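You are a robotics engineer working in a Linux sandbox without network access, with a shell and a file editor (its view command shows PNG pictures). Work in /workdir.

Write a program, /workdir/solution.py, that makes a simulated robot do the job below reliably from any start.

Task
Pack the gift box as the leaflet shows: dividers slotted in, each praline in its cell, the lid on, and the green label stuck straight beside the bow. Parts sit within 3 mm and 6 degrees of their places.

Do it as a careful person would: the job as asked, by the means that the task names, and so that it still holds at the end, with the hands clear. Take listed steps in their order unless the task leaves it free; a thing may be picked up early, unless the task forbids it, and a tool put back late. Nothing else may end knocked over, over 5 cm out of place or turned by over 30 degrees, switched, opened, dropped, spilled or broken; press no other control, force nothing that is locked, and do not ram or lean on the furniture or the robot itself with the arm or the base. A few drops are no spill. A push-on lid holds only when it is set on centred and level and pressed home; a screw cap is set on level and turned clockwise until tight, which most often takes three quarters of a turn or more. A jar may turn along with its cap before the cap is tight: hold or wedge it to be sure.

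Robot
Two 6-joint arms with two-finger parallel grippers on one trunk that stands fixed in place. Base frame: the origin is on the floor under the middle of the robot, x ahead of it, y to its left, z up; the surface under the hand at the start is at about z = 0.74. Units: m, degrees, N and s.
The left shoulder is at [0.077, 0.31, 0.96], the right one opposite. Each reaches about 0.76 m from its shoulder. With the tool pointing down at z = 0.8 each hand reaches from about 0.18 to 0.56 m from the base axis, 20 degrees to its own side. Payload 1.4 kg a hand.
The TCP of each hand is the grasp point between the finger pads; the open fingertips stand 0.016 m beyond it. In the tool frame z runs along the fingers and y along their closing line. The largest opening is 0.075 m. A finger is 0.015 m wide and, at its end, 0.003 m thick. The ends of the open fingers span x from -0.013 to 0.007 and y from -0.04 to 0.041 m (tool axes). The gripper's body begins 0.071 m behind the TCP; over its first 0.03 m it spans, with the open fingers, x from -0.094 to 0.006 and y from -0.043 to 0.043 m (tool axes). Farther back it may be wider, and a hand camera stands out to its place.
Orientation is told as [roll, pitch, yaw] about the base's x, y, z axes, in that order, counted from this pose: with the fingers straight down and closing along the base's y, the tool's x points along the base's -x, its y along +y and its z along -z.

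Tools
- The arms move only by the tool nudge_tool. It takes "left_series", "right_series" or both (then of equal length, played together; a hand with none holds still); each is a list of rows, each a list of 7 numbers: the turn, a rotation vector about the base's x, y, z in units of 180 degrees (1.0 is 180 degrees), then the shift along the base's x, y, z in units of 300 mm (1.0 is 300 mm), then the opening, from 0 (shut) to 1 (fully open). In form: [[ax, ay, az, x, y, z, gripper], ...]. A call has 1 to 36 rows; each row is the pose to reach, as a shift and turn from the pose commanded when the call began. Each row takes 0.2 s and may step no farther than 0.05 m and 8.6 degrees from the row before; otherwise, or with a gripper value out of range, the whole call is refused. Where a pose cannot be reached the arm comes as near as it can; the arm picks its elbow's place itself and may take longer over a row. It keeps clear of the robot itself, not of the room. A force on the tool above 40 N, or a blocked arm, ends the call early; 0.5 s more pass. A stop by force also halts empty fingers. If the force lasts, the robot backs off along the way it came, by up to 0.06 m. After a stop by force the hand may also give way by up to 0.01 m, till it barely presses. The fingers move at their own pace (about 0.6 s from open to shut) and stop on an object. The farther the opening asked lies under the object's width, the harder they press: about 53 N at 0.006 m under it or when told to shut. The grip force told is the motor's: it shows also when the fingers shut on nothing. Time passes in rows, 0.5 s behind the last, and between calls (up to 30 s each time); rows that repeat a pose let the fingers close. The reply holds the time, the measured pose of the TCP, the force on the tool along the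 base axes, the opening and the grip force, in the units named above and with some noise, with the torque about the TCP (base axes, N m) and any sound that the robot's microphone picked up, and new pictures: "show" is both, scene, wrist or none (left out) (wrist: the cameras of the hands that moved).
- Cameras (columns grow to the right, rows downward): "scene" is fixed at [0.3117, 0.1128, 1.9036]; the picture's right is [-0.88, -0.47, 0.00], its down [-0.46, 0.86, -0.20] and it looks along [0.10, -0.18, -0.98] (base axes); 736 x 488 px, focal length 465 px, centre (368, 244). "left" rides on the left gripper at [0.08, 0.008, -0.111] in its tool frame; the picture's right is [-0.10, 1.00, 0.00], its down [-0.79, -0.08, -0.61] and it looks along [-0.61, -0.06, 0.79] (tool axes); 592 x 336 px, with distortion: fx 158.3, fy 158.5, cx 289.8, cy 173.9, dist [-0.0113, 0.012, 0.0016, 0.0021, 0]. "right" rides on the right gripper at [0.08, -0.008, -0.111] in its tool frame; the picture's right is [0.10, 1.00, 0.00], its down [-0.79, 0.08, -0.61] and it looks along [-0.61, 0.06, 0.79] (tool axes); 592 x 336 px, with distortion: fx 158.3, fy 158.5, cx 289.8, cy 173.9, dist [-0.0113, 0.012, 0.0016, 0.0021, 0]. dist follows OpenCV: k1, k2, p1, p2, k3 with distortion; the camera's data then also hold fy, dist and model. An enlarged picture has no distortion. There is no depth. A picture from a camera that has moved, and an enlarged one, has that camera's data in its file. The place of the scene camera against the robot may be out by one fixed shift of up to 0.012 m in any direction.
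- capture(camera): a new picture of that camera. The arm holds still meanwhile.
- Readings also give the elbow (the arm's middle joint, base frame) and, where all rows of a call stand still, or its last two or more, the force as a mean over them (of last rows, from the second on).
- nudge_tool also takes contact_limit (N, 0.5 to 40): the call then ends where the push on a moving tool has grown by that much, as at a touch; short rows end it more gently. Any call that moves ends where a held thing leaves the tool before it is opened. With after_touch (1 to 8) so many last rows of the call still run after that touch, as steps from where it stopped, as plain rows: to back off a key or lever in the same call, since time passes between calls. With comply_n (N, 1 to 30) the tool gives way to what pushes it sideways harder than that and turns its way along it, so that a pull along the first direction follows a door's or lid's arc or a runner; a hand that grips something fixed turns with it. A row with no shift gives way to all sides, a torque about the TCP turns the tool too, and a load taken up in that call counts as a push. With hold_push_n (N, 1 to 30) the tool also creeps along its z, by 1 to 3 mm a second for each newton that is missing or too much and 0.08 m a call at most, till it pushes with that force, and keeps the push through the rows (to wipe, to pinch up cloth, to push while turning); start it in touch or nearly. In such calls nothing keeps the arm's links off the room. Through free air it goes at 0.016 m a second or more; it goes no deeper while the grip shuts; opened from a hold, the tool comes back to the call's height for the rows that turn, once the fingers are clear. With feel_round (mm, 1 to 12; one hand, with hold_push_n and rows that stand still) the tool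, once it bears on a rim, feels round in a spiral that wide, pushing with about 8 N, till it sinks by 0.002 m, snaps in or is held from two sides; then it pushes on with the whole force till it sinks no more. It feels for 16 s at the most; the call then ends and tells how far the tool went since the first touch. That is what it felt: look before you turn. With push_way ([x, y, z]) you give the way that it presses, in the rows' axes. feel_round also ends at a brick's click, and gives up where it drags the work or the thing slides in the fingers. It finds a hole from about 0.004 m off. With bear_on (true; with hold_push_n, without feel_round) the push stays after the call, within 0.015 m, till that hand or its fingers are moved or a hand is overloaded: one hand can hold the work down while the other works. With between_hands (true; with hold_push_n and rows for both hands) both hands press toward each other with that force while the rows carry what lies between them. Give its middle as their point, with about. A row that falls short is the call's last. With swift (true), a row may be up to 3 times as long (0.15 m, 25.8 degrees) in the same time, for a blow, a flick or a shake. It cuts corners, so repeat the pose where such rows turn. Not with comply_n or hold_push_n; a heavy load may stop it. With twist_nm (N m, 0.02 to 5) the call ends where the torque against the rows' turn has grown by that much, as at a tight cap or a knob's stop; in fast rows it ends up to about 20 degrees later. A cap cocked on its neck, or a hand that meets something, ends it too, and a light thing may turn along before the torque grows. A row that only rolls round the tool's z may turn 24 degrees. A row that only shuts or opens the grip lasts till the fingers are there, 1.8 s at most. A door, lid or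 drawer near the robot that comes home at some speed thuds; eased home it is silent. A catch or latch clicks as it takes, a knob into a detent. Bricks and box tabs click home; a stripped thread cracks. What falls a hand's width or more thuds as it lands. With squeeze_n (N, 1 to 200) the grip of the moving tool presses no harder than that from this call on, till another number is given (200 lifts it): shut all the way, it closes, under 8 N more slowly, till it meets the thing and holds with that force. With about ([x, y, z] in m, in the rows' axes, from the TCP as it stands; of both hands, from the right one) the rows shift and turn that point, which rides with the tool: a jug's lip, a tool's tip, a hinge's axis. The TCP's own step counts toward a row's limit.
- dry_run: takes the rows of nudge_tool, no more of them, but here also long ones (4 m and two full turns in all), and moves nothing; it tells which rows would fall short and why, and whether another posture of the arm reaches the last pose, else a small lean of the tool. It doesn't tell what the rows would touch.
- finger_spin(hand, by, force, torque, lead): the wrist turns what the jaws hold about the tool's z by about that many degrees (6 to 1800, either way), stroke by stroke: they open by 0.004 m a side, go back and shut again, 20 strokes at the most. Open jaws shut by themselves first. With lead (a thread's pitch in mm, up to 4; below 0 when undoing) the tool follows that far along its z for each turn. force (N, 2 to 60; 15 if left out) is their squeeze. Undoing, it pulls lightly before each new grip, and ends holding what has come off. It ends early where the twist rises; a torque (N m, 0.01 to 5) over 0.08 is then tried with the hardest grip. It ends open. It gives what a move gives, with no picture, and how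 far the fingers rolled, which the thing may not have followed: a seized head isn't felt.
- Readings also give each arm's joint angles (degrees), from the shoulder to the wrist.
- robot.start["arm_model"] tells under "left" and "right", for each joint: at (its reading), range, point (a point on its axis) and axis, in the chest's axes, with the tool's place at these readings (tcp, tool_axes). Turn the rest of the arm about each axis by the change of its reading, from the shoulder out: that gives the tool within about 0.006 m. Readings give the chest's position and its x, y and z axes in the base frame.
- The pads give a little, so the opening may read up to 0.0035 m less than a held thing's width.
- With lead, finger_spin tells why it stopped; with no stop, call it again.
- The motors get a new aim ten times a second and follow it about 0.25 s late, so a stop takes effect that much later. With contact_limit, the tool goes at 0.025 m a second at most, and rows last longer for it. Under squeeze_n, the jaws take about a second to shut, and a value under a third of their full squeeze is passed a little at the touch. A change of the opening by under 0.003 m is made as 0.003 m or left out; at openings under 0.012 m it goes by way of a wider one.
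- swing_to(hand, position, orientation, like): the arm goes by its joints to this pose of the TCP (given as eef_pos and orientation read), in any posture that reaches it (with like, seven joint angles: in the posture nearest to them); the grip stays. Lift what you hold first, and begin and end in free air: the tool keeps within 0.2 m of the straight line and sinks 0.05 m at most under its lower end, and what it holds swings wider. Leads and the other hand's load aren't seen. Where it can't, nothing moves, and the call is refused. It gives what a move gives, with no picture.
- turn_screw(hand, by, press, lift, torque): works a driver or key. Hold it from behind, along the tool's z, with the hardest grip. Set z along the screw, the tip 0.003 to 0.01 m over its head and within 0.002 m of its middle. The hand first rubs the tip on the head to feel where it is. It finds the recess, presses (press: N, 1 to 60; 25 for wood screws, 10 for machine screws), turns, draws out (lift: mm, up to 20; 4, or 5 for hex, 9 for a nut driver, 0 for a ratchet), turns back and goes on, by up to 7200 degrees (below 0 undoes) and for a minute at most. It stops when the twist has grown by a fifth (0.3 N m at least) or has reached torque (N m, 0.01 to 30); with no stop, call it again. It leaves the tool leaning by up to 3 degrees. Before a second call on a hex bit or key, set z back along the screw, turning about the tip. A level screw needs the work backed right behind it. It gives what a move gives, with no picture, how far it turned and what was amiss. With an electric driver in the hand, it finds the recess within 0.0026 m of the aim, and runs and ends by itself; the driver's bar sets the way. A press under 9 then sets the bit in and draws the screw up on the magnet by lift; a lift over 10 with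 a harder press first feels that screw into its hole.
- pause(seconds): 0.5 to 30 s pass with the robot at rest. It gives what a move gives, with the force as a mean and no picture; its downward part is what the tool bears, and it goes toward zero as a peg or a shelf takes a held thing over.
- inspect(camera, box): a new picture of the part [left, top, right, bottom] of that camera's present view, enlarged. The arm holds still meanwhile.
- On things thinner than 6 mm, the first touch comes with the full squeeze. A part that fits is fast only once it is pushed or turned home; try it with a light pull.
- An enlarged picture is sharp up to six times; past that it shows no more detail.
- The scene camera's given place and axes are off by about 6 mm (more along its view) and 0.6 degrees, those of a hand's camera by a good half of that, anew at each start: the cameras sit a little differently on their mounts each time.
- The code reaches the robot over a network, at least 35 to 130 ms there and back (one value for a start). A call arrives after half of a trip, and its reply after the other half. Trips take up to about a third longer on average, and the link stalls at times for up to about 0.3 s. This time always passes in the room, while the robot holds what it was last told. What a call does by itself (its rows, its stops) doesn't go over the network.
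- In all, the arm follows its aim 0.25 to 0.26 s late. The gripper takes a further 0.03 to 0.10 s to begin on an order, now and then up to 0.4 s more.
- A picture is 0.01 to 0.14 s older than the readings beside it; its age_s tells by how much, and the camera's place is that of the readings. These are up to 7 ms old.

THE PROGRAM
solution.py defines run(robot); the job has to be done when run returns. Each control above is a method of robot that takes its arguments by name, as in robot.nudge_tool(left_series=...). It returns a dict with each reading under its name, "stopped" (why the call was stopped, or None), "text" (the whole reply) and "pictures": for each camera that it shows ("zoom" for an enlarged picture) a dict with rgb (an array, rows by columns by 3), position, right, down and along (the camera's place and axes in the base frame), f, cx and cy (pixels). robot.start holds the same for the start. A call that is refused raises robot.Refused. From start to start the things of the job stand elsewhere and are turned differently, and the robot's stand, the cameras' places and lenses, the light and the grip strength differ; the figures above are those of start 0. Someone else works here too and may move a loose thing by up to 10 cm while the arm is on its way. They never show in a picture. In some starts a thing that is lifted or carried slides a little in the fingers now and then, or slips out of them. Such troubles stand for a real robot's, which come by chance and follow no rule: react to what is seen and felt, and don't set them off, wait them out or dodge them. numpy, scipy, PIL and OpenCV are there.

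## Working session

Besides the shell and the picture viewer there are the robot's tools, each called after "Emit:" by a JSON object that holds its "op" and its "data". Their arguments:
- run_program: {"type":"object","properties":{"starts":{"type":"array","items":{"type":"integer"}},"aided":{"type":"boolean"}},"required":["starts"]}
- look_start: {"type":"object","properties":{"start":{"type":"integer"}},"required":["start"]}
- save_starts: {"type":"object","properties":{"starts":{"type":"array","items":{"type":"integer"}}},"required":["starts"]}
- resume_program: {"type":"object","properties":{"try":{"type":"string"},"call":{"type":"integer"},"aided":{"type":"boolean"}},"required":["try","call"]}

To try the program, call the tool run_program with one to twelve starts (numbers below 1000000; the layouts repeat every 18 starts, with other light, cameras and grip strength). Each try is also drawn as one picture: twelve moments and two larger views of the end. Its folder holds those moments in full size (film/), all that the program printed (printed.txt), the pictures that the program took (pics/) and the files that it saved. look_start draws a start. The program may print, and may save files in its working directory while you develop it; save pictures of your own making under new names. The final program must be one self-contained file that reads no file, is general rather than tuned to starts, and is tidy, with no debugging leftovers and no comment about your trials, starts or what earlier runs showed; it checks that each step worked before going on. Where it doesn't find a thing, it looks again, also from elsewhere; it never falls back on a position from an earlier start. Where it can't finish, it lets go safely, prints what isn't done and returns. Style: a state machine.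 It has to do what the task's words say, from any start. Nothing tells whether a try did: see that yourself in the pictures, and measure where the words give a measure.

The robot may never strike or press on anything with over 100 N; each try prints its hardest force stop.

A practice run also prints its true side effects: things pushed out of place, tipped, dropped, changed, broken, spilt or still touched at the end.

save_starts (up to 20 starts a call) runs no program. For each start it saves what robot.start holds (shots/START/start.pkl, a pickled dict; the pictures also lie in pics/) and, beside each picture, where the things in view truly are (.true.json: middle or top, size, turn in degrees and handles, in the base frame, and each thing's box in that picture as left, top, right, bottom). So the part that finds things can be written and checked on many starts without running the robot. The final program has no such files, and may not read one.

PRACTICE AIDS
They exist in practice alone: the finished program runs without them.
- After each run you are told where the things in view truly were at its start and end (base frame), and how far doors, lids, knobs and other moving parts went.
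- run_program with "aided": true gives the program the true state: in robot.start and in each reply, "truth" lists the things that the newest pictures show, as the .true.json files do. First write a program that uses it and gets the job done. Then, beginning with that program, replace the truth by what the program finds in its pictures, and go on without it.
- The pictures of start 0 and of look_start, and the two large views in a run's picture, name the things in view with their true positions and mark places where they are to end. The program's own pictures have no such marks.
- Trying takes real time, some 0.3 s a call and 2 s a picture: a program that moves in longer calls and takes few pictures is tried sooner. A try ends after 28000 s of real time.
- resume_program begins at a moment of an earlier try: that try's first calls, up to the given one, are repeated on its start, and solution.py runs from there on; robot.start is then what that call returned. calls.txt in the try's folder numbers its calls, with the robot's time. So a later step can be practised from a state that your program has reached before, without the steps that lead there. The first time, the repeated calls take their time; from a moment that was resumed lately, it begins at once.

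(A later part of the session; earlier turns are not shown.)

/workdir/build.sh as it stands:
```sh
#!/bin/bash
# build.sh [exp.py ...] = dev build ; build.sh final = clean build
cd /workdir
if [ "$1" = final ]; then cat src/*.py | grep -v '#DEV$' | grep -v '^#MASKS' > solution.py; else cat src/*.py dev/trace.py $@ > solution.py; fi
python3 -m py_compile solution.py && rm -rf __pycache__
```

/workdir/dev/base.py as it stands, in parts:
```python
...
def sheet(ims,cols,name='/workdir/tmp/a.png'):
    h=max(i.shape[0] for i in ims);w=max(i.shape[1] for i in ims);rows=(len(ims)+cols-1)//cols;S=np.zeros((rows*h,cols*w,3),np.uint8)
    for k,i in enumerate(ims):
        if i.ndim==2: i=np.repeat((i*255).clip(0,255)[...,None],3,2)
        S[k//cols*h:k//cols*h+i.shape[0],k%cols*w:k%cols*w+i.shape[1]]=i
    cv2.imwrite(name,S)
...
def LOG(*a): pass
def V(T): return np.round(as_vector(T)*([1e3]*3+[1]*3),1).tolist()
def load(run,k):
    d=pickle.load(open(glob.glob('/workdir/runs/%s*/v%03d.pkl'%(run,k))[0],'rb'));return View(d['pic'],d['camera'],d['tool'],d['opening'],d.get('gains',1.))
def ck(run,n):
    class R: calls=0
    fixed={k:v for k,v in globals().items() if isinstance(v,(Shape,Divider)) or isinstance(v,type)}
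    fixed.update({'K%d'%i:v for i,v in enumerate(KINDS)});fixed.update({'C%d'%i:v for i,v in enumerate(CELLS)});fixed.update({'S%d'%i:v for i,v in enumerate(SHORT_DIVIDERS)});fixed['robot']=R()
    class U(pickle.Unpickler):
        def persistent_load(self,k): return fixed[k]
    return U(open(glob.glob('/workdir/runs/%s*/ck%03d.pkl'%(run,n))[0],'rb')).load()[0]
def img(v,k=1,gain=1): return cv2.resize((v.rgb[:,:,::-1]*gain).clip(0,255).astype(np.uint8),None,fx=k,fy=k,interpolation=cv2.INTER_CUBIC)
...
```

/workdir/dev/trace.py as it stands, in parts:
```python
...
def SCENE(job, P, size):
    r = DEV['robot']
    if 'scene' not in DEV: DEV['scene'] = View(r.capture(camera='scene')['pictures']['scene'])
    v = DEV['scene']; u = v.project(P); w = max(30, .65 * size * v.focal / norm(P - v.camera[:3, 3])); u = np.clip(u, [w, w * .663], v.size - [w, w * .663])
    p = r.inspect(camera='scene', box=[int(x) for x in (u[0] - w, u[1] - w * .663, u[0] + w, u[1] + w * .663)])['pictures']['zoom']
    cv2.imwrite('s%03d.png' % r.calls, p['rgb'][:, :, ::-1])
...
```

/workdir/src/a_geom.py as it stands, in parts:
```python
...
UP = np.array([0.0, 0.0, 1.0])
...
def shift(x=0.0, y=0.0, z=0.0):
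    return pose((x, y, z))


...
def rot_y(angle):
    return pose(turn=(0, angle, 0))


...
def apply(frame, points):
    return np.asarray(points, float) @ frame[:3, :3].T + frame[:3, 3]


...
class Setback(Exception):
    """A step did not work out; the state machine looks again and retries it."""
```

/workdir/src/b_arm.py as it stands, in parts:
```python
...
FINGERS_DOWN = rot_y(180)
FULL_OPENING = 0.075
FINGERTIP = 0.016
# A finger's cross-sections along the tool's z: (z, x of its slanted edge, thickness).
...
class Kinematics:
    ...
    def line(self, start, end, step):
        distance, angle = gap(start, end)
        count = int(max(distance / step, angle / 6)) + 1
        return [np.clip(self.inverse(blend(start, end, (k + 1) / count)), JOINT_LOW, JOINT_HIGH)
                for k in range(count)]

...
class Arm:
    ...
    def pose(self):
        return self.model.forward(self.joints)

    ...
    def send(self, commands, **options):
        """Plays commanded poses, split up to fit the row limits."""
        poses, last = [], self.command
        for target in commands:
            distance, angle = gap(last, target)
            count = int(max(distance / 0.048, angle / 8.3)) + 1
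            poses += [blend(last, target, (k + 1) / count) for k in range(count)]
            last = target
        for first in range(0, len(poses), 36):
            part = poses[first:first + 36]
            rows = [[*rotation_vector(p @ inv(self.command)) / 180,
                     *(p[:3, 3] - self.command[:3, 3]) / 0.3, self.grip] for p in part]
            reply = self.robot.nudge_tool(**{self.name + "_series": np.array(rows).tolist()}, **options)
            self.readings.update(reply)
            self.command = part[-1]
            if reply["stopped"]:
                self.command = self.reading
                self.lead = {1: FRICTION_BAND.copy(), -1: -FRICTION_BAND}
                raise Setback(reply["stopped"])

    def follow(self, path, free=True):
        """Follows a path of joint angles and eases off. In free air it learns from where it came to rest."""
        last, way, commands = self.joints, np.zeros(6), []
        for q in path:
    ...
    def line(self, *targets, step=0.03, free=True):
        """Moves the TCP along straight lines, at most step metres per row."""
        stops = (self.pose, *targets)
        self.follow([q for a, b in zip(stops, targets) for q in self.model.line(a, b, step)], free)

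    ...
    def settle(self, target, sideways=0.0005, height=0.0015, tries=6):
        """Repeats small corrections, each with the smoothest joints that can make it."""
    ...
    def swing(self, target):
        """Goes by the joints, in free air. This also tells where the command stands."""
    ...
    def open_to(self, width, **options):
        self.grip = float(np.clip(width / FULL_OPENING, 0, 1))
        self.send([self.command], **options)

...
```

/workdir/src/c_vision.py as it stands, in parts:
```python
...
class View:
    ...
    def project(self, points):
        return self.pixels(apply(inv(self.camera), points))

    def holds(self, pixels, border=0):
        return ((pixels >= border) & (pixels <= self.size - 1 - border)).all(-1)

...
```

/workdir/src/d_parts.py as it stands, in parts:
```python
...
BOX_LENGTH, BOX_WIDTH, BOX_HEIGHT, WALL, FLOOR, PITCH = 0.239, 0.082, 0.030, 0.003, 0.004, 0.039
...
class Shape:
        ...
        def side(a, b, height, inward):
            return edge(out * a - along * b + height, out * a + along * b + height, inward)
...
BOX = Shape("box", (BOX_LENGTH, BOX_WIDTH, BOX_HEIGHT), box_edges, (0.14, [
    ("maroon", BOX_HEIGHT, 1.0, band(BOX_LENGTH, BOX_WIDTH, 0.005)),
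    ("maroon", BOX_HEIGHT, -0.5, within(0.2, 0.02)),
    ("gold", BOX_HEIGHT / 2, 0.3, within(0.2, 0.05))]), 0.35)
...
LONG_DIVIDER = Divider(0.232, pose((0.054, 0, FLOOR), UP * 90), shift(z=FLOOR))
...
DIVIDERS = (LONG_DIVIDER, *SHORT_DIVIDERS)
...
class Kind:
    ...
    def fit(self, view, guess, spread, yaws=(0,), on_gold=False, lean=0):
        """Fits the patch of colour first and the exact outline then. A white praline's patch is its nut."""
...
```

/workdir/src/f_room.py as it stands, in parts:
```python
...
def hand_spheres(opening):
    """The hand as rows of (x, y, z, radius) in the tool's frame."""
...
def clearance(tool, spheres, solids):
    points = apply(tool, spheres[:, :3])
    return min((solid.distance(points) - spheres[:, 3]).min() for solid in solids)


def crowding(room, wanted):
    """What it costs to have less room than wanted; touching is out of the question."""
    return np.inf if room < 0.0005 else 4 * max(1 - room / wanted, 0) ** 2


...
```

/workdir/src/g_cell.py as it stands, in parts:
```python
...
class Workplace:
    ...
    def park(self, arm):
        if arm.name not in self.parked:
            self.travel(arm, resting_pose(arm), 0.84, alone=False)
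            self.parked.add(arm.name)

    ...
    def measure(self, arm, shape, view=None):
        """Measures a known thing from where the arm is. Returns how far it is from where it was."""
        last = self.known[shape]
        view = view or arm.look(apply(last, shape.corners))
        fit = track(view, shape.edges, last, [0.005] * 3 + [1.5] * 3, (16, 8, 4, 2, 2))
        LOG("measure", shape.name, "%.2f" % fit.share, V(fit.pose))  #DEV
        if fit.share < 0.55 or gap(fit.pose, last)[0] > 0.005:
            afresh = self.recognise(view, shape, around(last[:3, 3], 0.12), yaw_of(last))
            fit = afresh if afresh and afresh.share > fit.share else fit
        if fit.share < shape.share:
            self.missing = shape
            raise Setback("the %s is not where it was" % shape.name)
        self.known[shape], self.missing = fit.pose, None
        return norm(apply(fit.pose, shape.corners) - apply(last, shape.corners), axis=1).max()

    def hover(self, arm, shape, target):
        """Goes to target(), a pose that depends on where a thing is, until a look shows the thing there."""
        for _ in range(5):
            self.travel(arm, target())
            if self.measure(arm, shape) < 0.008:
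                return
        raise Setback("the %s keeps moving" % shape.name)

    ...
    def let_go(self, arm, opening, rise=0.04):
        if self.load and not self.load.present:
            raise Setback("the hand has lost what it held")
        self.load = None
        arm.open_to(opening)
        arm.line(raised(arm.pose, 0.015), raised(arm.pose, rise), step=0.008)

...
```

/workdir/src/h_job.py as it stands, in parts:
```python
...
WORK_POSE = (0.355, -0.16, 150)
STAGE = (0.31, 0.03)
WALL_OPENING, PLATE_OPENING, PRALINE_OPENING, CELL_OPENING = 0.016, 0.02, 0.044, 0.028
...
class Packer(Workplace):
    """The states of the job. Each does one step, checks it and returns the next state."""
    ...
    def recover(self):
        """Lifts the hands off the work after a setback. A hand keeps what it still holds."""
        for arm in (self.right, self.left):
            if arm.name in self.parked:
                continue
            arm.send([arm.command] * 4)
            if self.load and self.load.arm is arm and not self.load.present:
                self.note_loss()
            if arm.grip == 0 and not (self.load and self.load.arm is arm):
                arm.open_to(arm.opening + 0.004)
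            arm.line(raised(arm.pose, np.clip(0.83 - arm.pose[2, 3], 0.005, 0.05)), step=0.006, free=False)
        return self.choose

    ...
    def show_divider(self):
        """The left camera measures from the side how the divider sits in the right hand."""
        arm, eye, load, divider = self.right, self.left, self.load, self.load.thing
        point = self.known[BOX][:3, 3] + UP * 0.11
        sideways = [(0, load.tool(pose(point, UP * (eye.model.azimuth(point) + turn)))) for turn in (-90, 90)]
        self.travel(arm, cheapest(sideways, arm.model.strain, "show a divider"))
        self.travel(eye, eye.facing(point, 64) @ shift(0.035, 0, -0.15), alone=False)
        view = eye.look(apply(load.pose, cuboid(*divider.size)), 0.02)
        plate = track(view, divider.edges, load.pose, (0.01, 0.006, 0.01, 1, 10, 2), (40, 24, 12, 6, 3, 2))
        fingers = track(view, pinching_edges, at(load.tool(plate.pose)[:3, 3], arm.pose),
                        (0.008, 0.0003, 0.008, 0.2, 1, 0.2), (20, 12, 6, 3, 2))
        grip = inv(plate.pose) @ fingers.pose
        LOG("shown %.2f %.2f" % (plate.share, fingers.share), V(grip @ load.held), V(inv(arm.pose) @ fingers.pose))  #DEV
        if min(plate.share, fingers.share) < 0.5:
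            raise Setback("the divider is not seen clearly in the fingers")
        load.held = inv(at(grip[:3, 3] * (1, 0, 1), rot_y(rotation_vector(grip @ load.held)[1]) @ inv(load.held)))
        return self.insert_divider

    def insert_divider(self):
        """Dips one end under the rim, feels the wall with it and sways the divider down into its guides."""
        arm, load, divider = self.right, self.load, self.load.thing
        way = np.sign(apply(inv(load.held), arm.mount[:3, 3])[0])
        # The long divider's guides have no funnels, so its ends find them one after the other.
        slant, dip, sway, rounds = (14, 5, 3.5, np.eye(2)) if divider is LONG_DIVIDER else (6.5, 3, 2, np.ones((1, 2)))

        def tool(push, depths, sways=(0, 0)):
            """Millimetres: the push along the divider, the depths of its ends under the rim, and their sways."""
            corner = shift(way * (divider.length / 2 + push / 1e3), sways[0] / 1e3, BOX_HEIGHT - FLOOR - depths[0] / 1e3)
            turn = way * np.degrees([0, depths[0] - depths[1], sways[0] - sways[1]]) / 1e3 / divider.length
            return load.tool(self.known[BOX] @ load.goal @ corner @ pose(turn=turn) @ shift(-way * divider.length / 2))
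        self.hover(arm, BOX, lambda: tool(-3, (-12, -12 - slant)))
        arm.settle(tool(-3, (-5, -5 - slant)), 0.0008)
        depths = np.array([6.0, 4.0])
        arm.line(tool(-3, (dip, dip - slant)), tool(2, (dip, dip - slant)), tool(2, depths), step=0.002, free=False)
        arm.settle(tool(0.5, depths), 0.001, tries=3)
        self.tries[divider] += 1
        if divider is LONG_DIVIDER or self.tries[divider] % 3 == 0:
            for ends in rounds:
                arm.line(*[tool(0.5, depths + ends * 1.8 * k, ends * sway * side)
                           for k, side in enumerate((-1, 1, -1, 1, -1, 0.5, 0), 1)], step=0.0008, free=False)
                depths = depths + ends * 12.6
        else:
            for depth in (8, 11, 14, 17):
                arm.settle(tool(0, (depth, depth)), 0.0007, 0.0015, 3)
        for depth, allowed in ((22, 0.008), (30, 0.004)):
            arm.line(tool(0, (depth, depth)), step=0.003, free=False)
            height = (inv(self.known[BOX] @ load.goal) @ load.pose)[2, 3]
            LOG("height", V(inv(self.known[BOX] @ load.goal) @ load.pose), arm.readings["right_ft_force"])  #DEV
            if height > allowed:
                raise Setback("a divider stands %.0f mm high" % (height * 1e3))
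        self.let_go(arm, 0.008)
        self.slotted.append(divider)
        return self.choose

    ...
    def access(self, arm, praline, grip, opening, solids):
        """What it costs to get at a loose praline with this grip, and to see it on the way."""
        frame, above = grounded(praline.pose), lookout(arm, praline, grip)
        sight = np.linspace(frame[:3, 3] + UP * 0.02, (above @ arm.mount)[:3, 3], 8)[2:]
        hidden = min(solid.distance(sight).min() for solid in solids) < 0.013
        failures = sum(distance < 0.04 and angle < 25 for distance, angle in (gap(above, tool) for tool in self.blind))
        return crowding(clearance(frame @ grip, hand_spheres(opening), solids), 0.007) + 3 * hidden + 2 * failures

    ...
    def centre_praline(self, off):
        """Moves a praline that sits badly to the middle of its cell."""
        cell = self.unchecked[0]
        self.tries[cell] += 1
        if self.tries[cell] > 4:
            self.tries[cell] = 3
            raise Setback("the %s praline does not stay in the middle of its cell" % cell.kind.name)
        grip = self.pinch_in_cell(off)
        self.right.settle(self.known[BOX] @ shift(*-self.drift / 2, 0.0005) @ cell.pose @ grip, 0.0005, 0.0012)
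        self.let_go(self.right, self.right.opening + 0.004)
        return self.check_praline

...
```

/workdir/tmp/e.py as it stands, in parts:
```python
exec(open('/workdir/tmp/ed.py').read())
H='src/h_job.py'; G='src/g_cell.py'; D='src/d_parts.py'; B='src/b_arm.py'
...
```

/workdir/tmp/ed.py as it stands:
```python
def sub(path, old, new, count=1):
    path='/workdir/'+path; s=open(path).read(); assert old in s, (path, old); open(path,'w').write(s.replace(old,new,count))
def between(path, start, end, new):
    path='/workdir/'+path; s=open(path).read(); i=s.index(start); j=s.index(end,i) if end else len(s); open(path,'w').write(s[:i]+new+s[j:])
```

View /workdir/tmp/a.png

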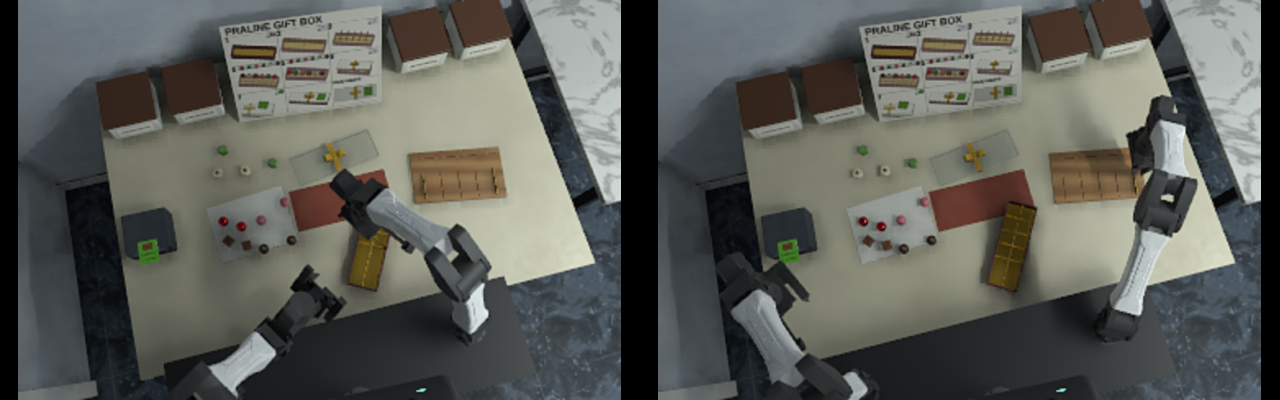

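```bash
cd /workdir; grep "measure box\|height\|shown\|SETB\|TEXT right" runs/033_start59/log.txt | cut -c1-150 | head -44
```

```text
[29] measure box 0.81 [380.6, -75.1, 740.7, 0.5, -0.3, -53.8]
[35] measure box 0.84 [336.8, -115.7, 751.1, 0.3, -0.1, -29.9]
[39] measure box 0.82 [338.5, -114.8, 741.3, 0.4, -0.7, 150.3]
[70] shown 0.75 0.73 [-0.9, -0.0, -3.0, -0.5, 0.1, 0.6] [4.6, -3.9, 1.2, 0.0, -0.4, 0.0]
[73] measure box 0.65 [338.9, -115.1, 741.7, 0.5, -0.3, 150.3]
[81] height [0.1, 4.1, 15.2, 0.9, 0.0, 0.1] [-1.1, -1.2, 8.3]
[81] SETBACK a divider stands 15 mm high
[86] shown 0.74 0.86 [-0.4, 0.3, 0.1, -0.3, -0.3, 1.2] [4.4, -3.7, 2.1, 0.0, -0.9, 0.0]
[89] measure box 0.65 [337.8, -114.1, 741.6, 0.5, -0.3, 150.4]
[98] height [-1.9, 1.7, 9.0, 0.4, 0.7, -0.3] [-1.2, -0.6, 5.6]
[98] SETBACK a divider stands 9 mm high
[103] shown 0.75 0.81 [1.6, -0.1, 0.8, -0.0, -3.0, -0.3] [4.2, -4.4, 1.1, 0.0, -0.7, 0.0]
[106] measure box 0.64 [336.4, -111.6, 741.6, 0.4, -0.3, 151.0]
[117] height [0.2, 3.3, 15.1, 0.5, 0.0, -0.3] [-2.6, -0.8, 8.8]
[117] SETBACK a divider stands 15 mm high
[122] shown 0.72 0.83 [-0.9, 0.2, -0.1, -0.4, -0.2, 0.9] [4.6, -4.0, 1.5, 0.0, -0.8, 0.0]
[125] measure box 0.65 [336.0, -110.5, 741.7, 0.4, -0.4, 151.1]
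[133] height [0.6, 1.4, 8.5, 0.2, -0.3, 0.2] [-1.2, -0.5, 5.8]
[133] SETBACK a divider stands 9 mm high
[138] shown 0.71 0.81 [0.2, -0.1, 0.3, -0.2, 3.6, -0.1] [4.7, -3.4, 1.8, 0.0, -0.7, 0.0]
[141] measure box 0.86 [334.8, -108.2, 741.5, 0.5, -0.5, 150.3]
[150] height [-1.2, 4.3, 10.7, 0.9, 0.5, -0.0] [1.2, -1.0, 7.0]
[150] SETBACK a divider stands 11 mm high
[155] shown 0.82 0.90 [1.0, -0.3, 2.7, -0.2, -3.2, -0.5] [4.2, -4.3, 1.1, 0.0, -1.0, 0.0]
[158] measure box 0.63 [333.7, -107.9, 741.8, 0.4, -0.4, 150.0]
[169] height [0.9, 3.3, 11.3, 0.7, -0.3, -0.2] [-0.8, -1.4, 5.0]
[169] SETBACK a divider stands 11 mm high
[174] shown 0.68 0.83 [-2.4, 0.1, -1.5, -0.3, 6.0, 0.7] [4.5, -3.4, 0.9, 0.0, -0.8, 0.0]
[177] measure box 0.64 [331.7, -107.9, 741.7, 0.7, -0.4, 150.2]
[186] height [-1.3, 2.7, 9.0, 0.7, 0.4, -0.2] [-1.7, -1.3, 3.2]
[186] SETBACK a divider stands 9 mm high
[191] shown 0.87 0.83 [0.0, -0.6, 1.0, -0.1, -3.5, -1.8] [4.2, -9.4, 2.2, 0.0, -0.9, 0.0]
[194] measure box 0.68 [329.4, -107.1, 741.7, 0.5, -0.3, 149.5]
[205] height [-1.8, 0.8, 14.9, 0.0, 0.6, -0.2] [-0.8, -1.5, 9.3]
[205] SETBACK a divider stands 15 mm high
[210] shown 0.84 0.76 [1.5, -0.9, 2.6, -0.1, -5.4, -2.4] [5.1, -9.1, 1.7, 0.0, -0.7, 0.0]
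[213] measure box 0.67 [330.7, -107.9, 742.0, -0.1, -0.2, 149.3]
[222] height [-0.6, 2.9, 9.2, 0.6, 0.2, -0.4] [-0.1, -0.5, 5.5]
[222] SETBACK a divider stands 9 mm high
[227] shown 0.86 0.85 [0.7, -0.7, 0.8, -0.2, -4.7, -1.8] [5.5, -9.5, 1.9, 0.0, -1.7, -0.0]
[230] measure box 0.57 [329.3, -107.7, 742.1, 0.1, -0.3, 148.5]
[240] height [0.9, 2.4, 11.8, 0.4, 0.1, -0.2] [-1.2, -0.7, 8.0]
[240] SETBACK a divider stands 12 mm high
```

```bash
cd /workdir; for d in runs/0{29,30,32,33}_start*; do echo -n "$(basename $d) "; grep -m1 -A0 "height" $d/log.txt | cut -c1-120; done; cat tmp/v1.py
```

```text
029_start13 [178] height [-0.9, -2.0, 3.1, -0.5, 0.3, 0.0] [0.5, 0.4, -0.5]
029_start22 [80] height [0.7, 1.2, 3.1, 0.1, -0.0, 0.1] [-1.2, 0.3, 0.3]
030_start32 [97] height [-0.7, -2.0, 2.9, -0.2, 0.2, -0.1] [-0.6, 0.5, -0.7]
030_start40 [78] height [-0.0, 1.7, 4.6, 0.2, 0.3, -0.2] [-0.7, 0.0, 0.9]
032_start41 [85] height [-0.2, 0.5, 5.0, 0.2, -0.1, -0.2] [0.3, 0.1, -0.8]
032_start47 [80] height [1.6, 0.6, 2.7, 0.5, -0.2, -0.1] [1.2, 0.5, -0.9]
032_start56 [76] height [-0.1, -0.4, 3.0, 0.0, -0.1, 0.4] [-0.9, 0.0, -0.4]
032_start76 [76] height [0.4, -0.0, 3.3, 0.1, -0.1, 0.2] [0.7, 0.7, -0.5]
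033_start59 [81] height [0.1, 4.1, 15.2, 0.9, 0.0, 0.1] [-1.1, -1.2, 8.3]
033_start60 [100] height [1.8, 4.9, 16.4, 1.0, -0.3, -0.1] [-1.9, 0.0, 7.7]
033_start63 [82] height [0.1, -0.7, 3.3, -0.2, -0.3, -0.0] [0.2, 0.7, -0.8]
033_start64 [81] height [-1.0, -1.2, 3.1, -0.0, 0.2, 0.1] [0.4, -0.3, 0.3]
033_start66 [80] height [0.5, -1.5, 9.9, -0.3, 0.2, 0.2] [-1.3, 0.7, 3.5]
033_start68 [101] height [-1.4, -0.9, 4.0, -0.4, 0.2, 0.0] [-0.8, 0.7, 0.9]
033_start70 [98] height [-0.6, -1.3, 2.1, -0.3, -0.2, -0.1] [-0.1, -0.4, -0.8]
033_start74 [81] height [-1.3, 2.1, 15.0, 0.7, 0.6, 0.1] [-2.7, -1.5, 8.4]
exec(open('/workdir/dev/base.py').read())
import re,os
print([ (t['name'],t['size']) for t in json.load(open(glob.glob('/workdir/shots/4/pics/*scene*.true.json')[0])) if 'divider' in t['name'] or 'box' in t['name']][:3])
for d in sorted(glob.glob('/workdir/runs/03[23]_start*')):
    run=os.path.basename(d); L=open(d+'/log.txt').read(); out=[]
    for m in list(re.finditer(r'\[(\d+)\] STATE insert_divider',L))[:4]:
        n=int(m.group(1)); k=int(re.search(r'\[(\d+)\] measure box',L[m.end():]).group(1))
        j=ck(run,n); v=load(run,k); D=v.tool@j.load.held; h=j.load.thing.length/2
        way=np.sign(apply(inv(D),v.camera[:3,3])[0]); e=apply(D,(way*h,0,.016))
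        tilt=np.degrees(np.arccos(-inv(j.load.held)[2,2]))
        if not v.holds(v.project(e),10): out.append('(t%d out)'%tilt); continue
        xs=np.arange(-.006,.006,.0001); P=apply(D,[(way*(h+x),0,.016) for x in xs]); c=v.sample(v.rgb,v.project(P)[None])[0]
        g=norm(c[8:]-c[:-8],axis=1); out.append('(%s t%d %.1f c%d)'%('L' if h>.1 else 's',tilt,xs[g.argmax()+4]*1e3,g.max()))
    print(run[4:],*out)
```

```bash
cd /workdir; sed -i '/^print(\[ (t/d' tmp/v1.py; python3 tmp/v1.py 2>&1 | tail -14; grep -h "shown" runs/03[23]*/log.txt | cut -c1-110 | awk 'NR%3==0' | head -24
```

```text
start41 (L t0 2.1 c164) (s t0 0.6 c45) (s t0 0.7 c75) (s t0 0.7 c97)
start47 (L t0 0.4 c151) (s t0 1.0 c77) (s t0 1.0 c122) (s t0 0.9 c106)
start56 (L t1 4.4 c164) (s t0 2.0 c140) (s t0 2.0 c104) (s t0 0.9 c108)
start76 (L t0 1.7 c170) (s t0 0.6 c100) (s t0 0.6 c83) (s t0 0.7 c111)
start59 (L t0 1.5 c183) (L t0 1.8 c149) (L t3 0.8 c181) (L t3 1.9 c170)
start60 (t0 out) (t6 out) (t14 out) (t22 out)
start63 (L t0 3.2 c42) (s t2 0.9 c115) (s t0 0.3 c160) (s t0 0.9 c152)
start64 (L t0 1.7 c199) (s t0 1.0 c69) (s t0 0.9 c79) (s t0 0.9 c63)
start66 (t0 out) (t3 out) (s t0 0.7 c68) (s t0 0.9 c99)
start68 (t1 out) (s t5 1.2 c83) (s t5 1.3 c95) (s t6 2.0 c78)
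start70 (L t1 1.8 c153) (s t5 1.0 c108) (s t5 2.0 c108) (s t5 1.3 c96)
start74 (L t1 2.1 c150) (L t7 1.9 c155) (s t0 0.8 c83) (s t1 1.1 c96)
[129] shown 0.72 0.85 [0.6, -0.1, -0.8, -0.2, 0.5, 0.3] [6.7, -4.7, 0.8, 0.0, -1.1, -0.0]
[225] shown 0.68 0.89 [0.9, -0.2, -2.5, -0.2, 0.3, 0.4] [7.0, -4.9, 0.5, -0.0, -1.0, 0.0]
[125] shown 0.80 0.83 [-0.3, 0.1, -3.0, -0.0, -0.4, -0.7] [2.7, -0.2, -1.2, -0.0, -0.7, 0.0]
[213] shown 0.77 0.86 [-0.3, 0.1, -1.6, -0.0, -0.2, -0.3] [4.9, -0.2, -1.2, 0.0, -0.8, 0.0]
[117] shown 0.81 0.83 [-1.5, 0.1, -2.6, -0.0, -0.3, -0.4] [0.5, 1.5, 0.1, -0.0, -0.4, -0.0]
[205] shown 0.81 0.85 [0.7, 0.1, -2.4, -0.0, -0.1, -0.4] [-0.5, 1.6, 0.1, -0.0, -0.2, -0.0]
[115] shown 0.66 0.83 [-1.1, -0.0, 0.0, 0.0, -0.2, 0.1] [-0.6, -1.5, 1.0, -0.0, -0.9, 0.0]
[209] shown 0.66 0.83 [1.2, -0.1, -2.9, -0.0, 0.2, 0.3] [0.1, -1.4, 0.7, -0.0, -1.0, 0.0]
[103] shown 0.75 0.81 [1.6, -0.1, 0.8, -0.0, -3.0, -0.3] [4.2, -4.4, 1.1, 0.0, -0.7, 0.0]
[155] shown 0.82 0.90 [1.0, -0.3, 2.7, -0.2, -3.2, -0.5] [4.2, -4.3, 1.1, 0.0, -1.0, 0.0]
[210] shown 0.84 0.76 [1.5, -0.9, 2.6, -0.1, -5.4, -2.4] [5.1, -9.1, 1.7, 0.0, -0.7, 0.0]
[105] shown 0.67 0.95 [-0.3, -0.1, 2.9, 0.0, 7.0, 0.3] [-3.4, -14.0, 0.6, -0.0, -0.3, 0.0]
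[72] shown 0.86 0.63 [-1.9, -0.0, -1.3, 0.3, 0.1, -0.5] [3.2, -8.4, -2.1, 0.0, -0.0, 0.0]
[152] shown 0.78 0.85 [-0.5, -0.1, -1.5, -0.3, 0.2, -0.3] [2.7, -9.3, -2.1, -0.0, -0.5, -0.0]
[71] shown 0.73 0.83 [-0.9, 0.4, -4.2, -0.2, -0.4, 1.6] [5.0, -2.4, -0.3, 0.0, -0.8, 0.0]
[157] shown 0.59 0.86 [1.3, -0.0, -1.5, -0.0, -0.5, 0.2] [3.4, -2.2, -1.0, 0.0, -0.9, 0.0]
[67] shown 0.71 0.87 [4.3, 0.4, -1.5, -0.3, 0.2, 1.1] [3.8, -2.7, -1.1, -0.0, -1.6, 0.0]
[136] shown 0.66 0.87 [-0.2, -0.0, -0.9, 0.1, -0.7, 0.3] [4.1, -2.2, -1.1, 0.0, -1.9, -0.0]
[224] shown 0.73 0.85 [0.2, 0.1, -3.4, 0.2, -0.1, 0.3] [5.0, -2.6, -1.0, 0.0, -1.9, 0.0]
[150] shown 0.76 0.85 [-0.1, 0.1, -2.6, -0.0, -1.0, 0.4] [-2.6, 0.6, 1.2, 0.0, -1.2, 0.0]
[239] shown 0.79 0.86 [-1.0, 0.1, -3.6, -0.1, -0.8, 0.3] [-2.4, -1.0, 1.4, 0.0, -1.3, -0.0]
[150] shown 0.81 0.85 [-1.0, 0.1, -2.4, -0.0, -0.6, 0.4] [1.2, -2.7, 1.3, 0.0, -1.7, -0.0]
[238] shown 0.80 0.85 [-1.4, 0.1, -3.1, -0.0, -0.6, 0.4] [-0.0, -2.7, 1.4, 0.0, -1.7, -0.0]
[111] shown 0.70 0.85 [-0.5, -0.1, -1.8, 0.0, -0.1, 0.3] [-0.9, 2.5, 0.3, -0.0, -0.5, 0.0]
```

```bash
cd /workdir; python3 - <<'E'
exec(open('/workdir/dev/base.py').read())
ims=[]
for run,k,n in (('033_start59',73,81),('033_start59',89,98),('033_start64',73,81),('032_start76',68,76)):
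    import re
    L=open(glob.glob('/workdir/runs/%s/log.txt'%run)[0]).read()
    ms=[(int(a),eval(b)) for a,b in re.findall(r'\[(\d+)\] measure box [\d.]+ (\[.*\])',L)]
    k,b=min(ms,key=lambda m:abs(m[0]-k)); v=load(run,k); B=pose(np.array(b[:3])/1e3,b[3:])
    e=min((1,-1),key=lambda s:norm(apply(B,(s*.116,0,0))-v.camera[:3,3]))
    u=v.project(apply(B,(e*.113,0,.016))).astype(int); print(run,k,u,v.size,v.focal,norm(apply(B,(e*.116,0,0))-v.camera[:3,3]))
    im=img(v,8,1.6); y=max(u[1]-28,0); ims.append(im[y*8:(y+56)*8,(u[0]-45)*8:(u[0]+45)*8])
sheet(ims,2)
E
```

```text
033_start59 73 [303  36] [592 335] 223.6 0.17367332112372438
033_start59 89 [298  38] [592 335] 224.6 0.17479383569748327
033_start64 74 [303  43] [592 335] 225.5 0.17327465980184906
032_start76 70 [296  47] [592 335] 229.5 0.17306533079279632
```

View /workdir/tmp/a.png

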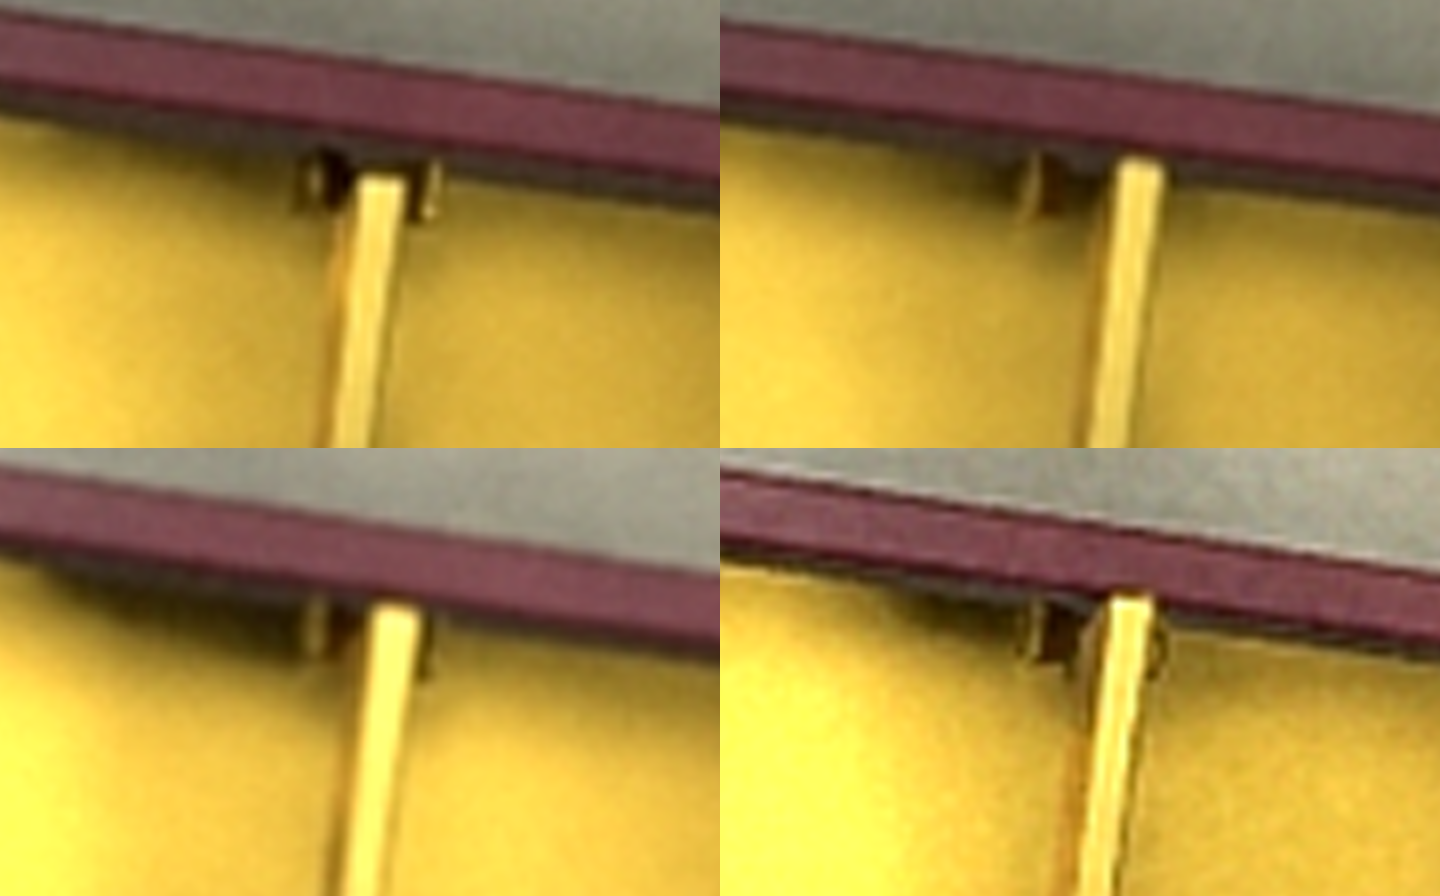

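```bash
cd /workdir; python3 - <<'E'
exec(open('/workdir/dev/base.py').read())
import re,os
best=[]
for d in glob.glob('/workdir/runs/03[23]_start*'):
    run=os.path.basename(d); L=open(d+'/log.txt').read()
    ms=[(int(a),eval(b)) for a,b in re.findall(r'\[(\d+)\] measure box [\d.]+ (\[.*\])',L)]
    for f in glob.glob(d+'/v*.pkl'):
        k=int(f[-7:-4]) if f[-8]=='v' else int(f[-8:-4])
        kk,b=min(ms,key=lambda m:abs(m[0]-k))
        if abs(kk-k)>1: continue
        v=load(run,k); B=pose(np.array(b[:3])/1e3,b[3:])
        for e in (1,-1):
            P=apply(B,(e*.115,0,.016)); u=v.project(P); eye=apply(inv(B),v.camera[:3,3])
            if v.holds(u,35) and eye[0]*e<.09:
                dep=apply(inv(v.camera),P)[2]
                best.append((v.focal/dep/1e3,run,k,u,eye,e))
best.sort(key=lambda b:-b[0]); ims=[]
for b in best[:60:10]:
    print(b); v=load(b[1],b[2]); K=max(2,int(round(28/b[0]))); im=img(v,K,1.5); u=(b[3]*K).astype(int); y=max(u[1]-220,0);x=max(u[0]-250,0); ims.append(im[y:y+440,x:x+500])
sheet(ims,3)
E
```

```text
(np.float64(4.191580307647798), '033_start64', 398, array([543.38, 208.54]), array([-0.06,  0.02,  0.17]), -1)
(np.float64(4.025602027911484), '033_start64', 478, array([369.92,  38.01]), array([0.09, 0.09, 0.16]), 1)
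(np.float64(3.4974721756125344), '032_start76', 370, array([ 80.71, 143.07]), array([-0.07,  0.13,  0.15]), -1)
(np.float64(3.3994860878065136), '032_start47', 387, array([ 93.67, 145.28]), array([-0.06,  0.13,  0.15]), -1)
(np.float64(2.0074984565860565), '033_start68', 626, array([ 67.27, 113.96]), array([-0.06, -0.02,  0.17]), -1)
(np.float64(1.970289667634022), '033_start70', 597, array([ 79.72, 165.13]), array([-0.  ,  0.  ,  0.21]), -1)
```

View /workdir/tmp/a.png

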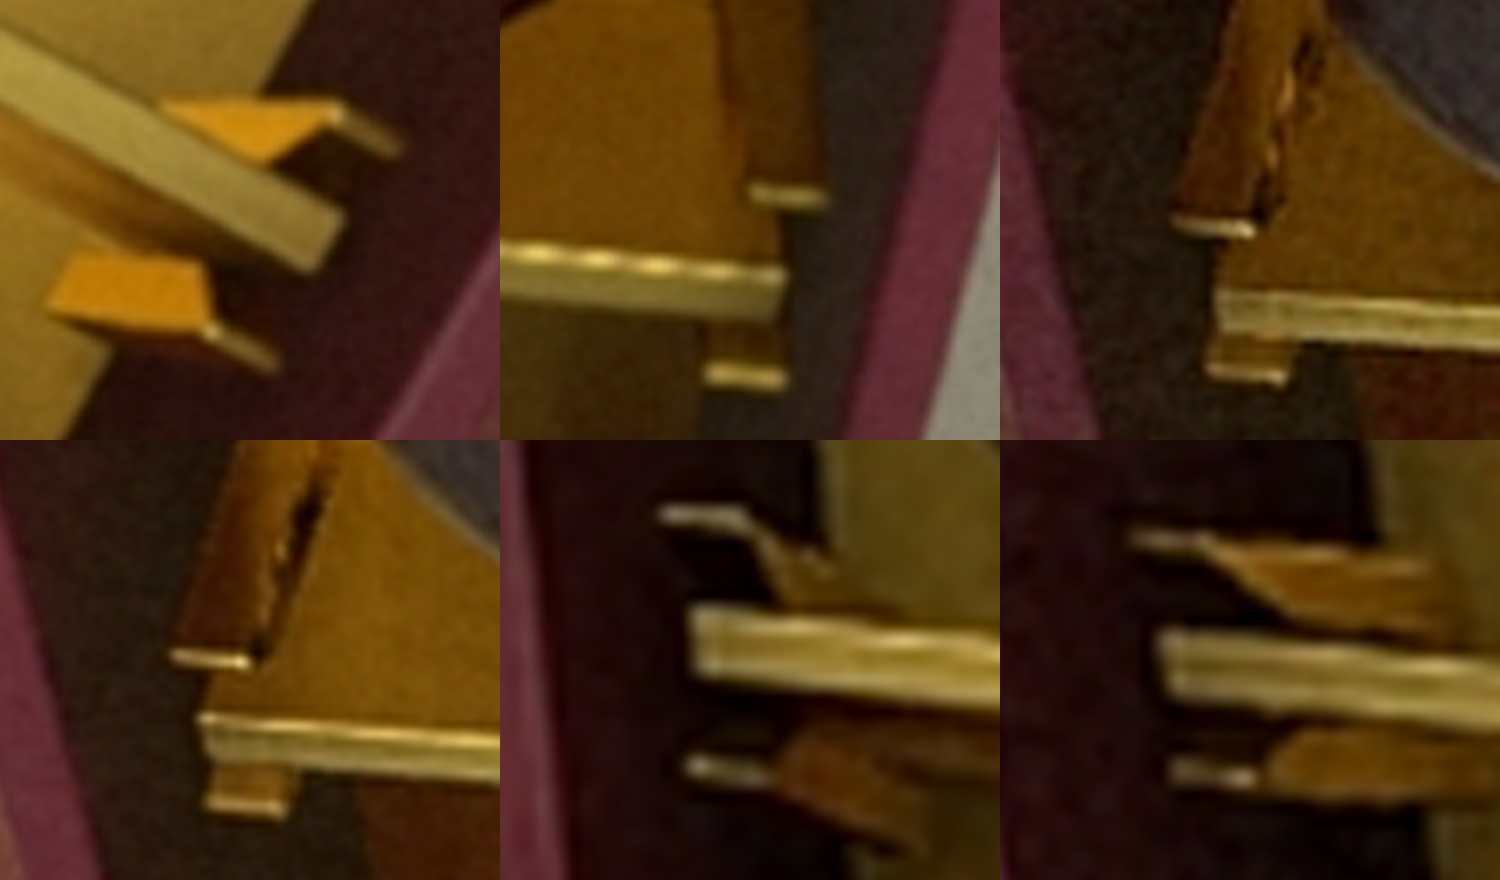

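```bash
cd /workdir
python3 - <<'E'
exec(open('/workdir/tmp/ed.py').read())
H='/workdir/src/h_job.py';G='/workdir/src/g_cell.py';B='/workdir/src/b_arm.py'
between(H,'    def insert_divider(self):','        for depth, allowed in ((22, 0.008)','''    def insert_divider(self):
        """Dips one end under the rim, feels the wall with it and slides the divider down into its guides."""
        arm, load, divider = self.right, self.load, self.load.thing
        way = np.sign(apply(inv(load.held), arm.mount[:3, 3])[0])
        outward = -np.sign(apply(inv(self.known[BOX] @ load.goal), arm.model.shoulder)[1])
        rise, dip = (14, 5) if divider is LONG_DIVIDER else (6.5, 3)

        def tool(push, depth, rise=0, side=0):
            """Millimetres: the leading end's push and depth under the rim, the other end's rise, the side step."""
            end = shift(way * (divider.length / 2 + push / 1e3), outward * side / 1e3, BOX_HEIGHT - FLOOR - depth / 1e3)
            slant = rot_y(way * np.degrees(rise / 1e3 / divider.length))
            return load.tool(self.known[BOX] @ load.goal @ end @ slant @ shift(-way * divider.length / 2))

        def standing():
            return (inv(self.known[BOX] @ load.goal) @ load.pose)[:3, 3]
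        if divider is LONG_DIVIDER:
            self.hover(arm, BOX, lambda: tool(40, -25, rise))
        self.hover(arm, BOX, lambda: tool(-4, -12, rise))
        arm.settle(tool(-4, -5, rise), 0.0008)
        arm.line(tool(-4, dip, rise), tool(2.5, dip, rise), tool(2.5, 6, 2), step=0.002, free=False)
        self.measure(arm, BOX)
        push = way * standing()[0] * 1e3 - 0.3
        # Pressing down bends the arm outward, so the divider enters the guides' funnels from the inner side.
        arm.settle(tool(push, 7, side=-1.5), 0.0006, 0.001, 4)
        LOG("entered", V(inv(self.known[BOX] @ load.goal) @ load.pose), way, outward)  #DEV
        arm.line(tool(push, 12, side=-1.5), tool(push, 19, side=1), step=0.0008, free=False)
        LOG("swept", V(inv(self.known[BOX] @ load.goal) @ load.pose), arm.readings["right_ft_force"])  #DEV
''')
sub(H,'''            arm.line(tool(0, (depth, depth)), step=0.003, free=False)
            height = (inv(self.known[BOX] @ load.goal) @ load.pose)[2, 3]
''','''            arm.line(tool(push, depth), step=0.003, free=False)
''')
sub(H,'''            if height > allowed:
                raise Setback("a divider stands %.0f mm high" % (height * 1e3))''','''            if standing()[2] > allowed:
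                raise Setback("a divider stands %.0f mm high" % (standing()[2] * 1e3))''')
sub(G,"afresh.share > fit.share else fit","afresh.share > fit.share + 0.1 else fit")
sub(H,"point = self.known[BOX][:3, 3] + UP * 0.11","point = np.array(SHOW_POINT)")
sub(H,"STAGE = (0.31, 0.03)","SHOW_POINT, STAGE = (0.37, -0.15, 0.855), (0.31, 0.03)")
# resync
sub(B,'''                raise Setback(reply["stopped"])
''','''                raise Setback(reply["stopped"])
            if "out of reach" in reply["text"]:
                self.command = self.reading
                self.swing(self.pose)
''')
# release
sub(G,'''        self.load = None
        arm.open_to(opening)
''','''        self.load, width = None, arm.opening
        arm.open_to(max(opening, width + LEAST_OPENING))
        LOG("opened", width, arm.opening)  #DEV
        if arm.opening < width + LEAST_OPENING / 2:
            arm.open_to(width + 2 * LEAST_OPENING)
''')
sub(B,"FULL_OPENING = 0.075\n","FULL_OPENING, LEAST_OPENING = 0.075, 0.0035\n")
sub(H,"self.let_go(self.right, self.right.opening + 0.004)","self.let_go(self.right, 0)")
sub(H,"arm.open_to(arm.opening + 0.004)","arm.open_to(arm.opening + LEAST_OPENING)")
# closing sweep
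sub(H,'''        return crowding(clearance(frame @ grip, hand_spheres(opening), solids), 0.007) + 3 * hidden + 2 * failures''',
'''        room = min(clearance(frame @ grip, hand_spheres(part * opening), solids) for part in (1, 0.85, 0.7, 0.55))
        return crowding(room, 0.007) + 3 * hidden + 2 * failures''')
E
grep -n "LEAST_OPENING\|self.tries" src/*.py | cut -c1-140; grep -h "left hand out of reach\|right hand out of reach" runs/03*/log.txt | cut -c1-160 | sed 's/^\[[0-9]*\]//' | sort | uniq -c | sort -rn | head -8; python3 - <<'E'
exec(open('/workdir/dev/base.py').read())
j=ck('033_start63',238)
print(j.left.readings['text'][:300])
E
```

```text
src/h_job.py:33:        self.unchecked, self.tries = [], Counter()
src/h_job.py:283:        self.tries[divider] += 1
src/h_job.py:284:        if divider is LONG_DIVIDER or self.tries[divider] % 3 == 0:
src/h_job.py:519:        if norm(off[:2, 3]) > min(0.0021 + 0.0002 * self.tries[cell], 0.0028) or abs(turn) > 4:
src/h_job.py:543:        self.tries[cell] += 1
src/h_job.py:544:        if self.tries[cell] > 4:
src/h_job.py:545:            self.tries[cell] = 3
      6  TEXT left hand out of reach, approached as far as the arm can: row 23 (row 23: the arm would meet the robot's body; short by 0.006 m and 0.0 degrees)
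      5  TEXT left hand out of reach, approached as far as the arm can: row 23 (row 23: the arm would meet the robot's body; short by 0.007 m and 0.0 degrees)
      2  TEXT left hand out of reach, approached as far as the arm can: row 23 (row 23: the arm would meet the robot's body; short by 0.005 m and 0.0 degrees)
      1  TEXT left hand out of reach, approached as far as the arm can: row 25 (row 25: the arm would meet the robot's body; short by 0.006 m and 0.0 degrees)
      1  TEXT left hand out of reach, approached as far as the arm can: row 25 (row 25: the arm would meet the robot's body; short by 0.004 m and 0.0 degrees)
      1  TEXT left hand out of reach, approached as far as the arm can: row 24 (row 24: the arm would meet the robot's body; short by 0.006 m and 0.0 degrees)
      1  TEXT left hand out of reach, approached as far as the arm can: row 23 (row 23: the arm would meet the robot's body; short by 0.012 m and 0.0 degrees)
      1  TEXT left hand out of reach, approached as far as the arm can: row 23 (row 23: the arm would meet the robot's body; short by 0.01 m and 0.0 degrees)
time_s: 572.8
left_eef_pos: [0.4312, 0.1158, 0.9701]
left_orientation: [-2.6, -8.2, -21.1]
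left_ft_force: [2.5, -0.8, 0.8]
left_torque: [0.0, -0.01, 0.0]
left_opening: 0.0749
left_finger_force: 0.0
left_joint angles: [25.1, 35.7, 0.0, 59.1, 76.9, 87.9, 4.0]
left_elbow: [0.2168, 0.2262, 1.1748]
rightTraceback (most recent call last):
  File "<stdin>", line 3, in <module>
  File "<string>", line 4, in between
FileNotFoundError: [Errno 2] No such file or directory: '/workdir//workdir/src/h_job.py'
```

```bash
cd /workdir; python3 - <<'E'
exec(open('/workdir/tmp/ed.py').read())
H='src/h_job.py';G='src/g_cell.py';B='src/b_arm.py'
between(H,'    def insert_divider(self):','        for depth, allowed in ((22, 0.008)','''    def insert_divider(self):
        """Dips one end under the rim, feels the wall with it and slides the divider down into its guides."""
        arm, load, divider = self.right, self.load, self.load.thing
        way = np.sign(apply(inv(load.held), arm.mount[:3, 3])[0])
        outward = -np.sign(apply(inv(self.known[BOX] @ load.goal), arm.model.shoulder)[1])
        rise, dip = (14, 5) if divider is LONG_DIVIDER else (6.5, 3)

        def tool(push, depth, rise=0, side=0):
            """Millimetres: the leading end's push and depth under the rim, the other end's rise, the side step."""
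            end = shift(way * (divider.length / 2 + push / 1e3), outward * side / 1e3, BOX_HEIGHT - FLOOR - depth / 1e3)
            slant = rot_y(way * np.degrees(rise / 1e3 / divider.length))
            return load.tool(self.known[BOX] @ load.goal @ end @ slant @ shift(-way * divider.length / 2))

        def standing():
            return (inv(self.known[BOX] @ load.goal) @ load.pose)[:3, 3]
        if divider is LONG_DIVIDER:
            self.hover(arm, BOX, lambda: tool(40, -25, rise))
        self.hover(arm, BOX, lambda: tool(-4, -12, rise))
        arm.settle(tool(-4, -5, rise), 0.0008)
        arm.line(tool(-4, dip, rise), tool(2.5, dip, rise), tool(2.5, 6, 2), step=0.002, free=False)
        self.measure(arm, BOX)
        push = way * standing()[0] * 1e3 - 0.3
        # Pressing down bends the arm outward, so the divider enters the guides' funnels from the inner side.
        arm.settle(tool(push, 7, side=-1.5), 0.0006, 0.001, 4)
        LOG("entered", V(inv(self.known[BOX] @ load.goal) @ load.pose), way, outward)  #DEV
        arm.line(tool(push, 12, side=-1.5), tool(push, 19, side=1), step=0.0008, free=False)
        LOG("swept", V(inv(self.known[BOX] @ load.goal) @ load.pose), arm.readings["right_ft_force"])  #DEV
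''')
sub(H,'''            arm.line(tool(0, (depth, depth)), step=0.003, free=False)
            height = (inv(self.known[BOX] @ load.goal) @ load.pose)[2, 3]
''','''            arm.line(tool(push, depth), step=0.003, free=False)
''')
sub(H,'''            if height > allowed:
                raise Setback("a divider stands %.0f mm high" % (height * 1e3))''','''            if standing()[2] > allowed:
                raise Setback("a divider stands %.0f mm high" % (standing()[2] * 1e3))''')
sub(G,"afresh.share > fit.share else fit","afresh.share > fit.share + 0.1 else fit")
sub(H,"point = self.known[BOX][:3, 3] + UP * 0.11","point = np.array(SHOW_POINT)")
sub(H,"STAGE = (0.31, 0.03)","SHOW_POINT, STAGE = (0.37, -0.15, 0.855), (0.31, 0.03)")
# resync
sub(B,'''        for first in range(0, len(poses), 36):
''','''        fell_short = False
        for first in range(0, len(poses), 36):
''')
sub(B,'''                raise Setback(reply["stopped"])
''','''                raise Setback(reply["stopped"])
            fell_short |= "out of reach" in reply["text"]
        if fell_short:
            self.command = self.reading
            self.swing(self.pose)
''')
# release
sub(G,'''        self.load = None
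        arm.open_to(opening)
''','''        self.load, width = None, arm.opening
        arm.open_to(max(opening, width + LEAST_OPENING))
        LOG("opened", width, arm.opening)  #DEV
        if arm.opening < width + LEAST_OPENING / 2:
            arm.open_to(width + 2 * LEAST_OPENING)
''')
sub(B,"FULL_OPENING = 0.075\n","FULL_OPENING, LEAST_OPENING = 0.075, 0.0035\n")
sub(H,"self.let_go(self.right, self.right.opening + 0.004)","self.let_go(self.right, self.right.opening + 0.004)")
# closing sweep
sub(H,'''        return crowding(clearance(frame @ grip, hand_spheres(opening), solids), 0.007) + 3 * hidden + 2 * failures''',
'''        closing = np.vstack([hand_spheres(part * opening) for part in (1, 0.85, 0.7, 0.55)])
        return crowding(clearance(frame @ grip, closing, solids), 0.007) + 3 * hidden + 2 * failures''')
E
sed -n 255,292p src/h_job.py | head -5; cat > dev/exp_div.py <<'E'
_choose = Packer.choose
def choose(self):
    if len(self.slotted) == len(DIVIDERS):
        self.park(self.right); SCENE(self, self.known[BOX][:3, 3], .25); return None
    return _choose(self)
Packer.choose = choose
E
./build.sh dev/exp_div.py
```

```text
        view = eye.look(apply(load.pose, cuboid(*divider.size)), 0.02)
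        plate = track(view, divider.edges, load.pose, (0.01, 0.006, 0.01, 1, 10, 2), (40, 24, 12, 6, 3, 2))
        fingers = track(view, pinching_edges, at(load.tool(plate.pose)[:3, 3], arm.pose),
                        (0.008, 0.0003, 0.008, 0.2, 1, 0.2), (20, 12, 6, 3, 2))
        grip = inv(plate.pose) @ fingers.pose
```

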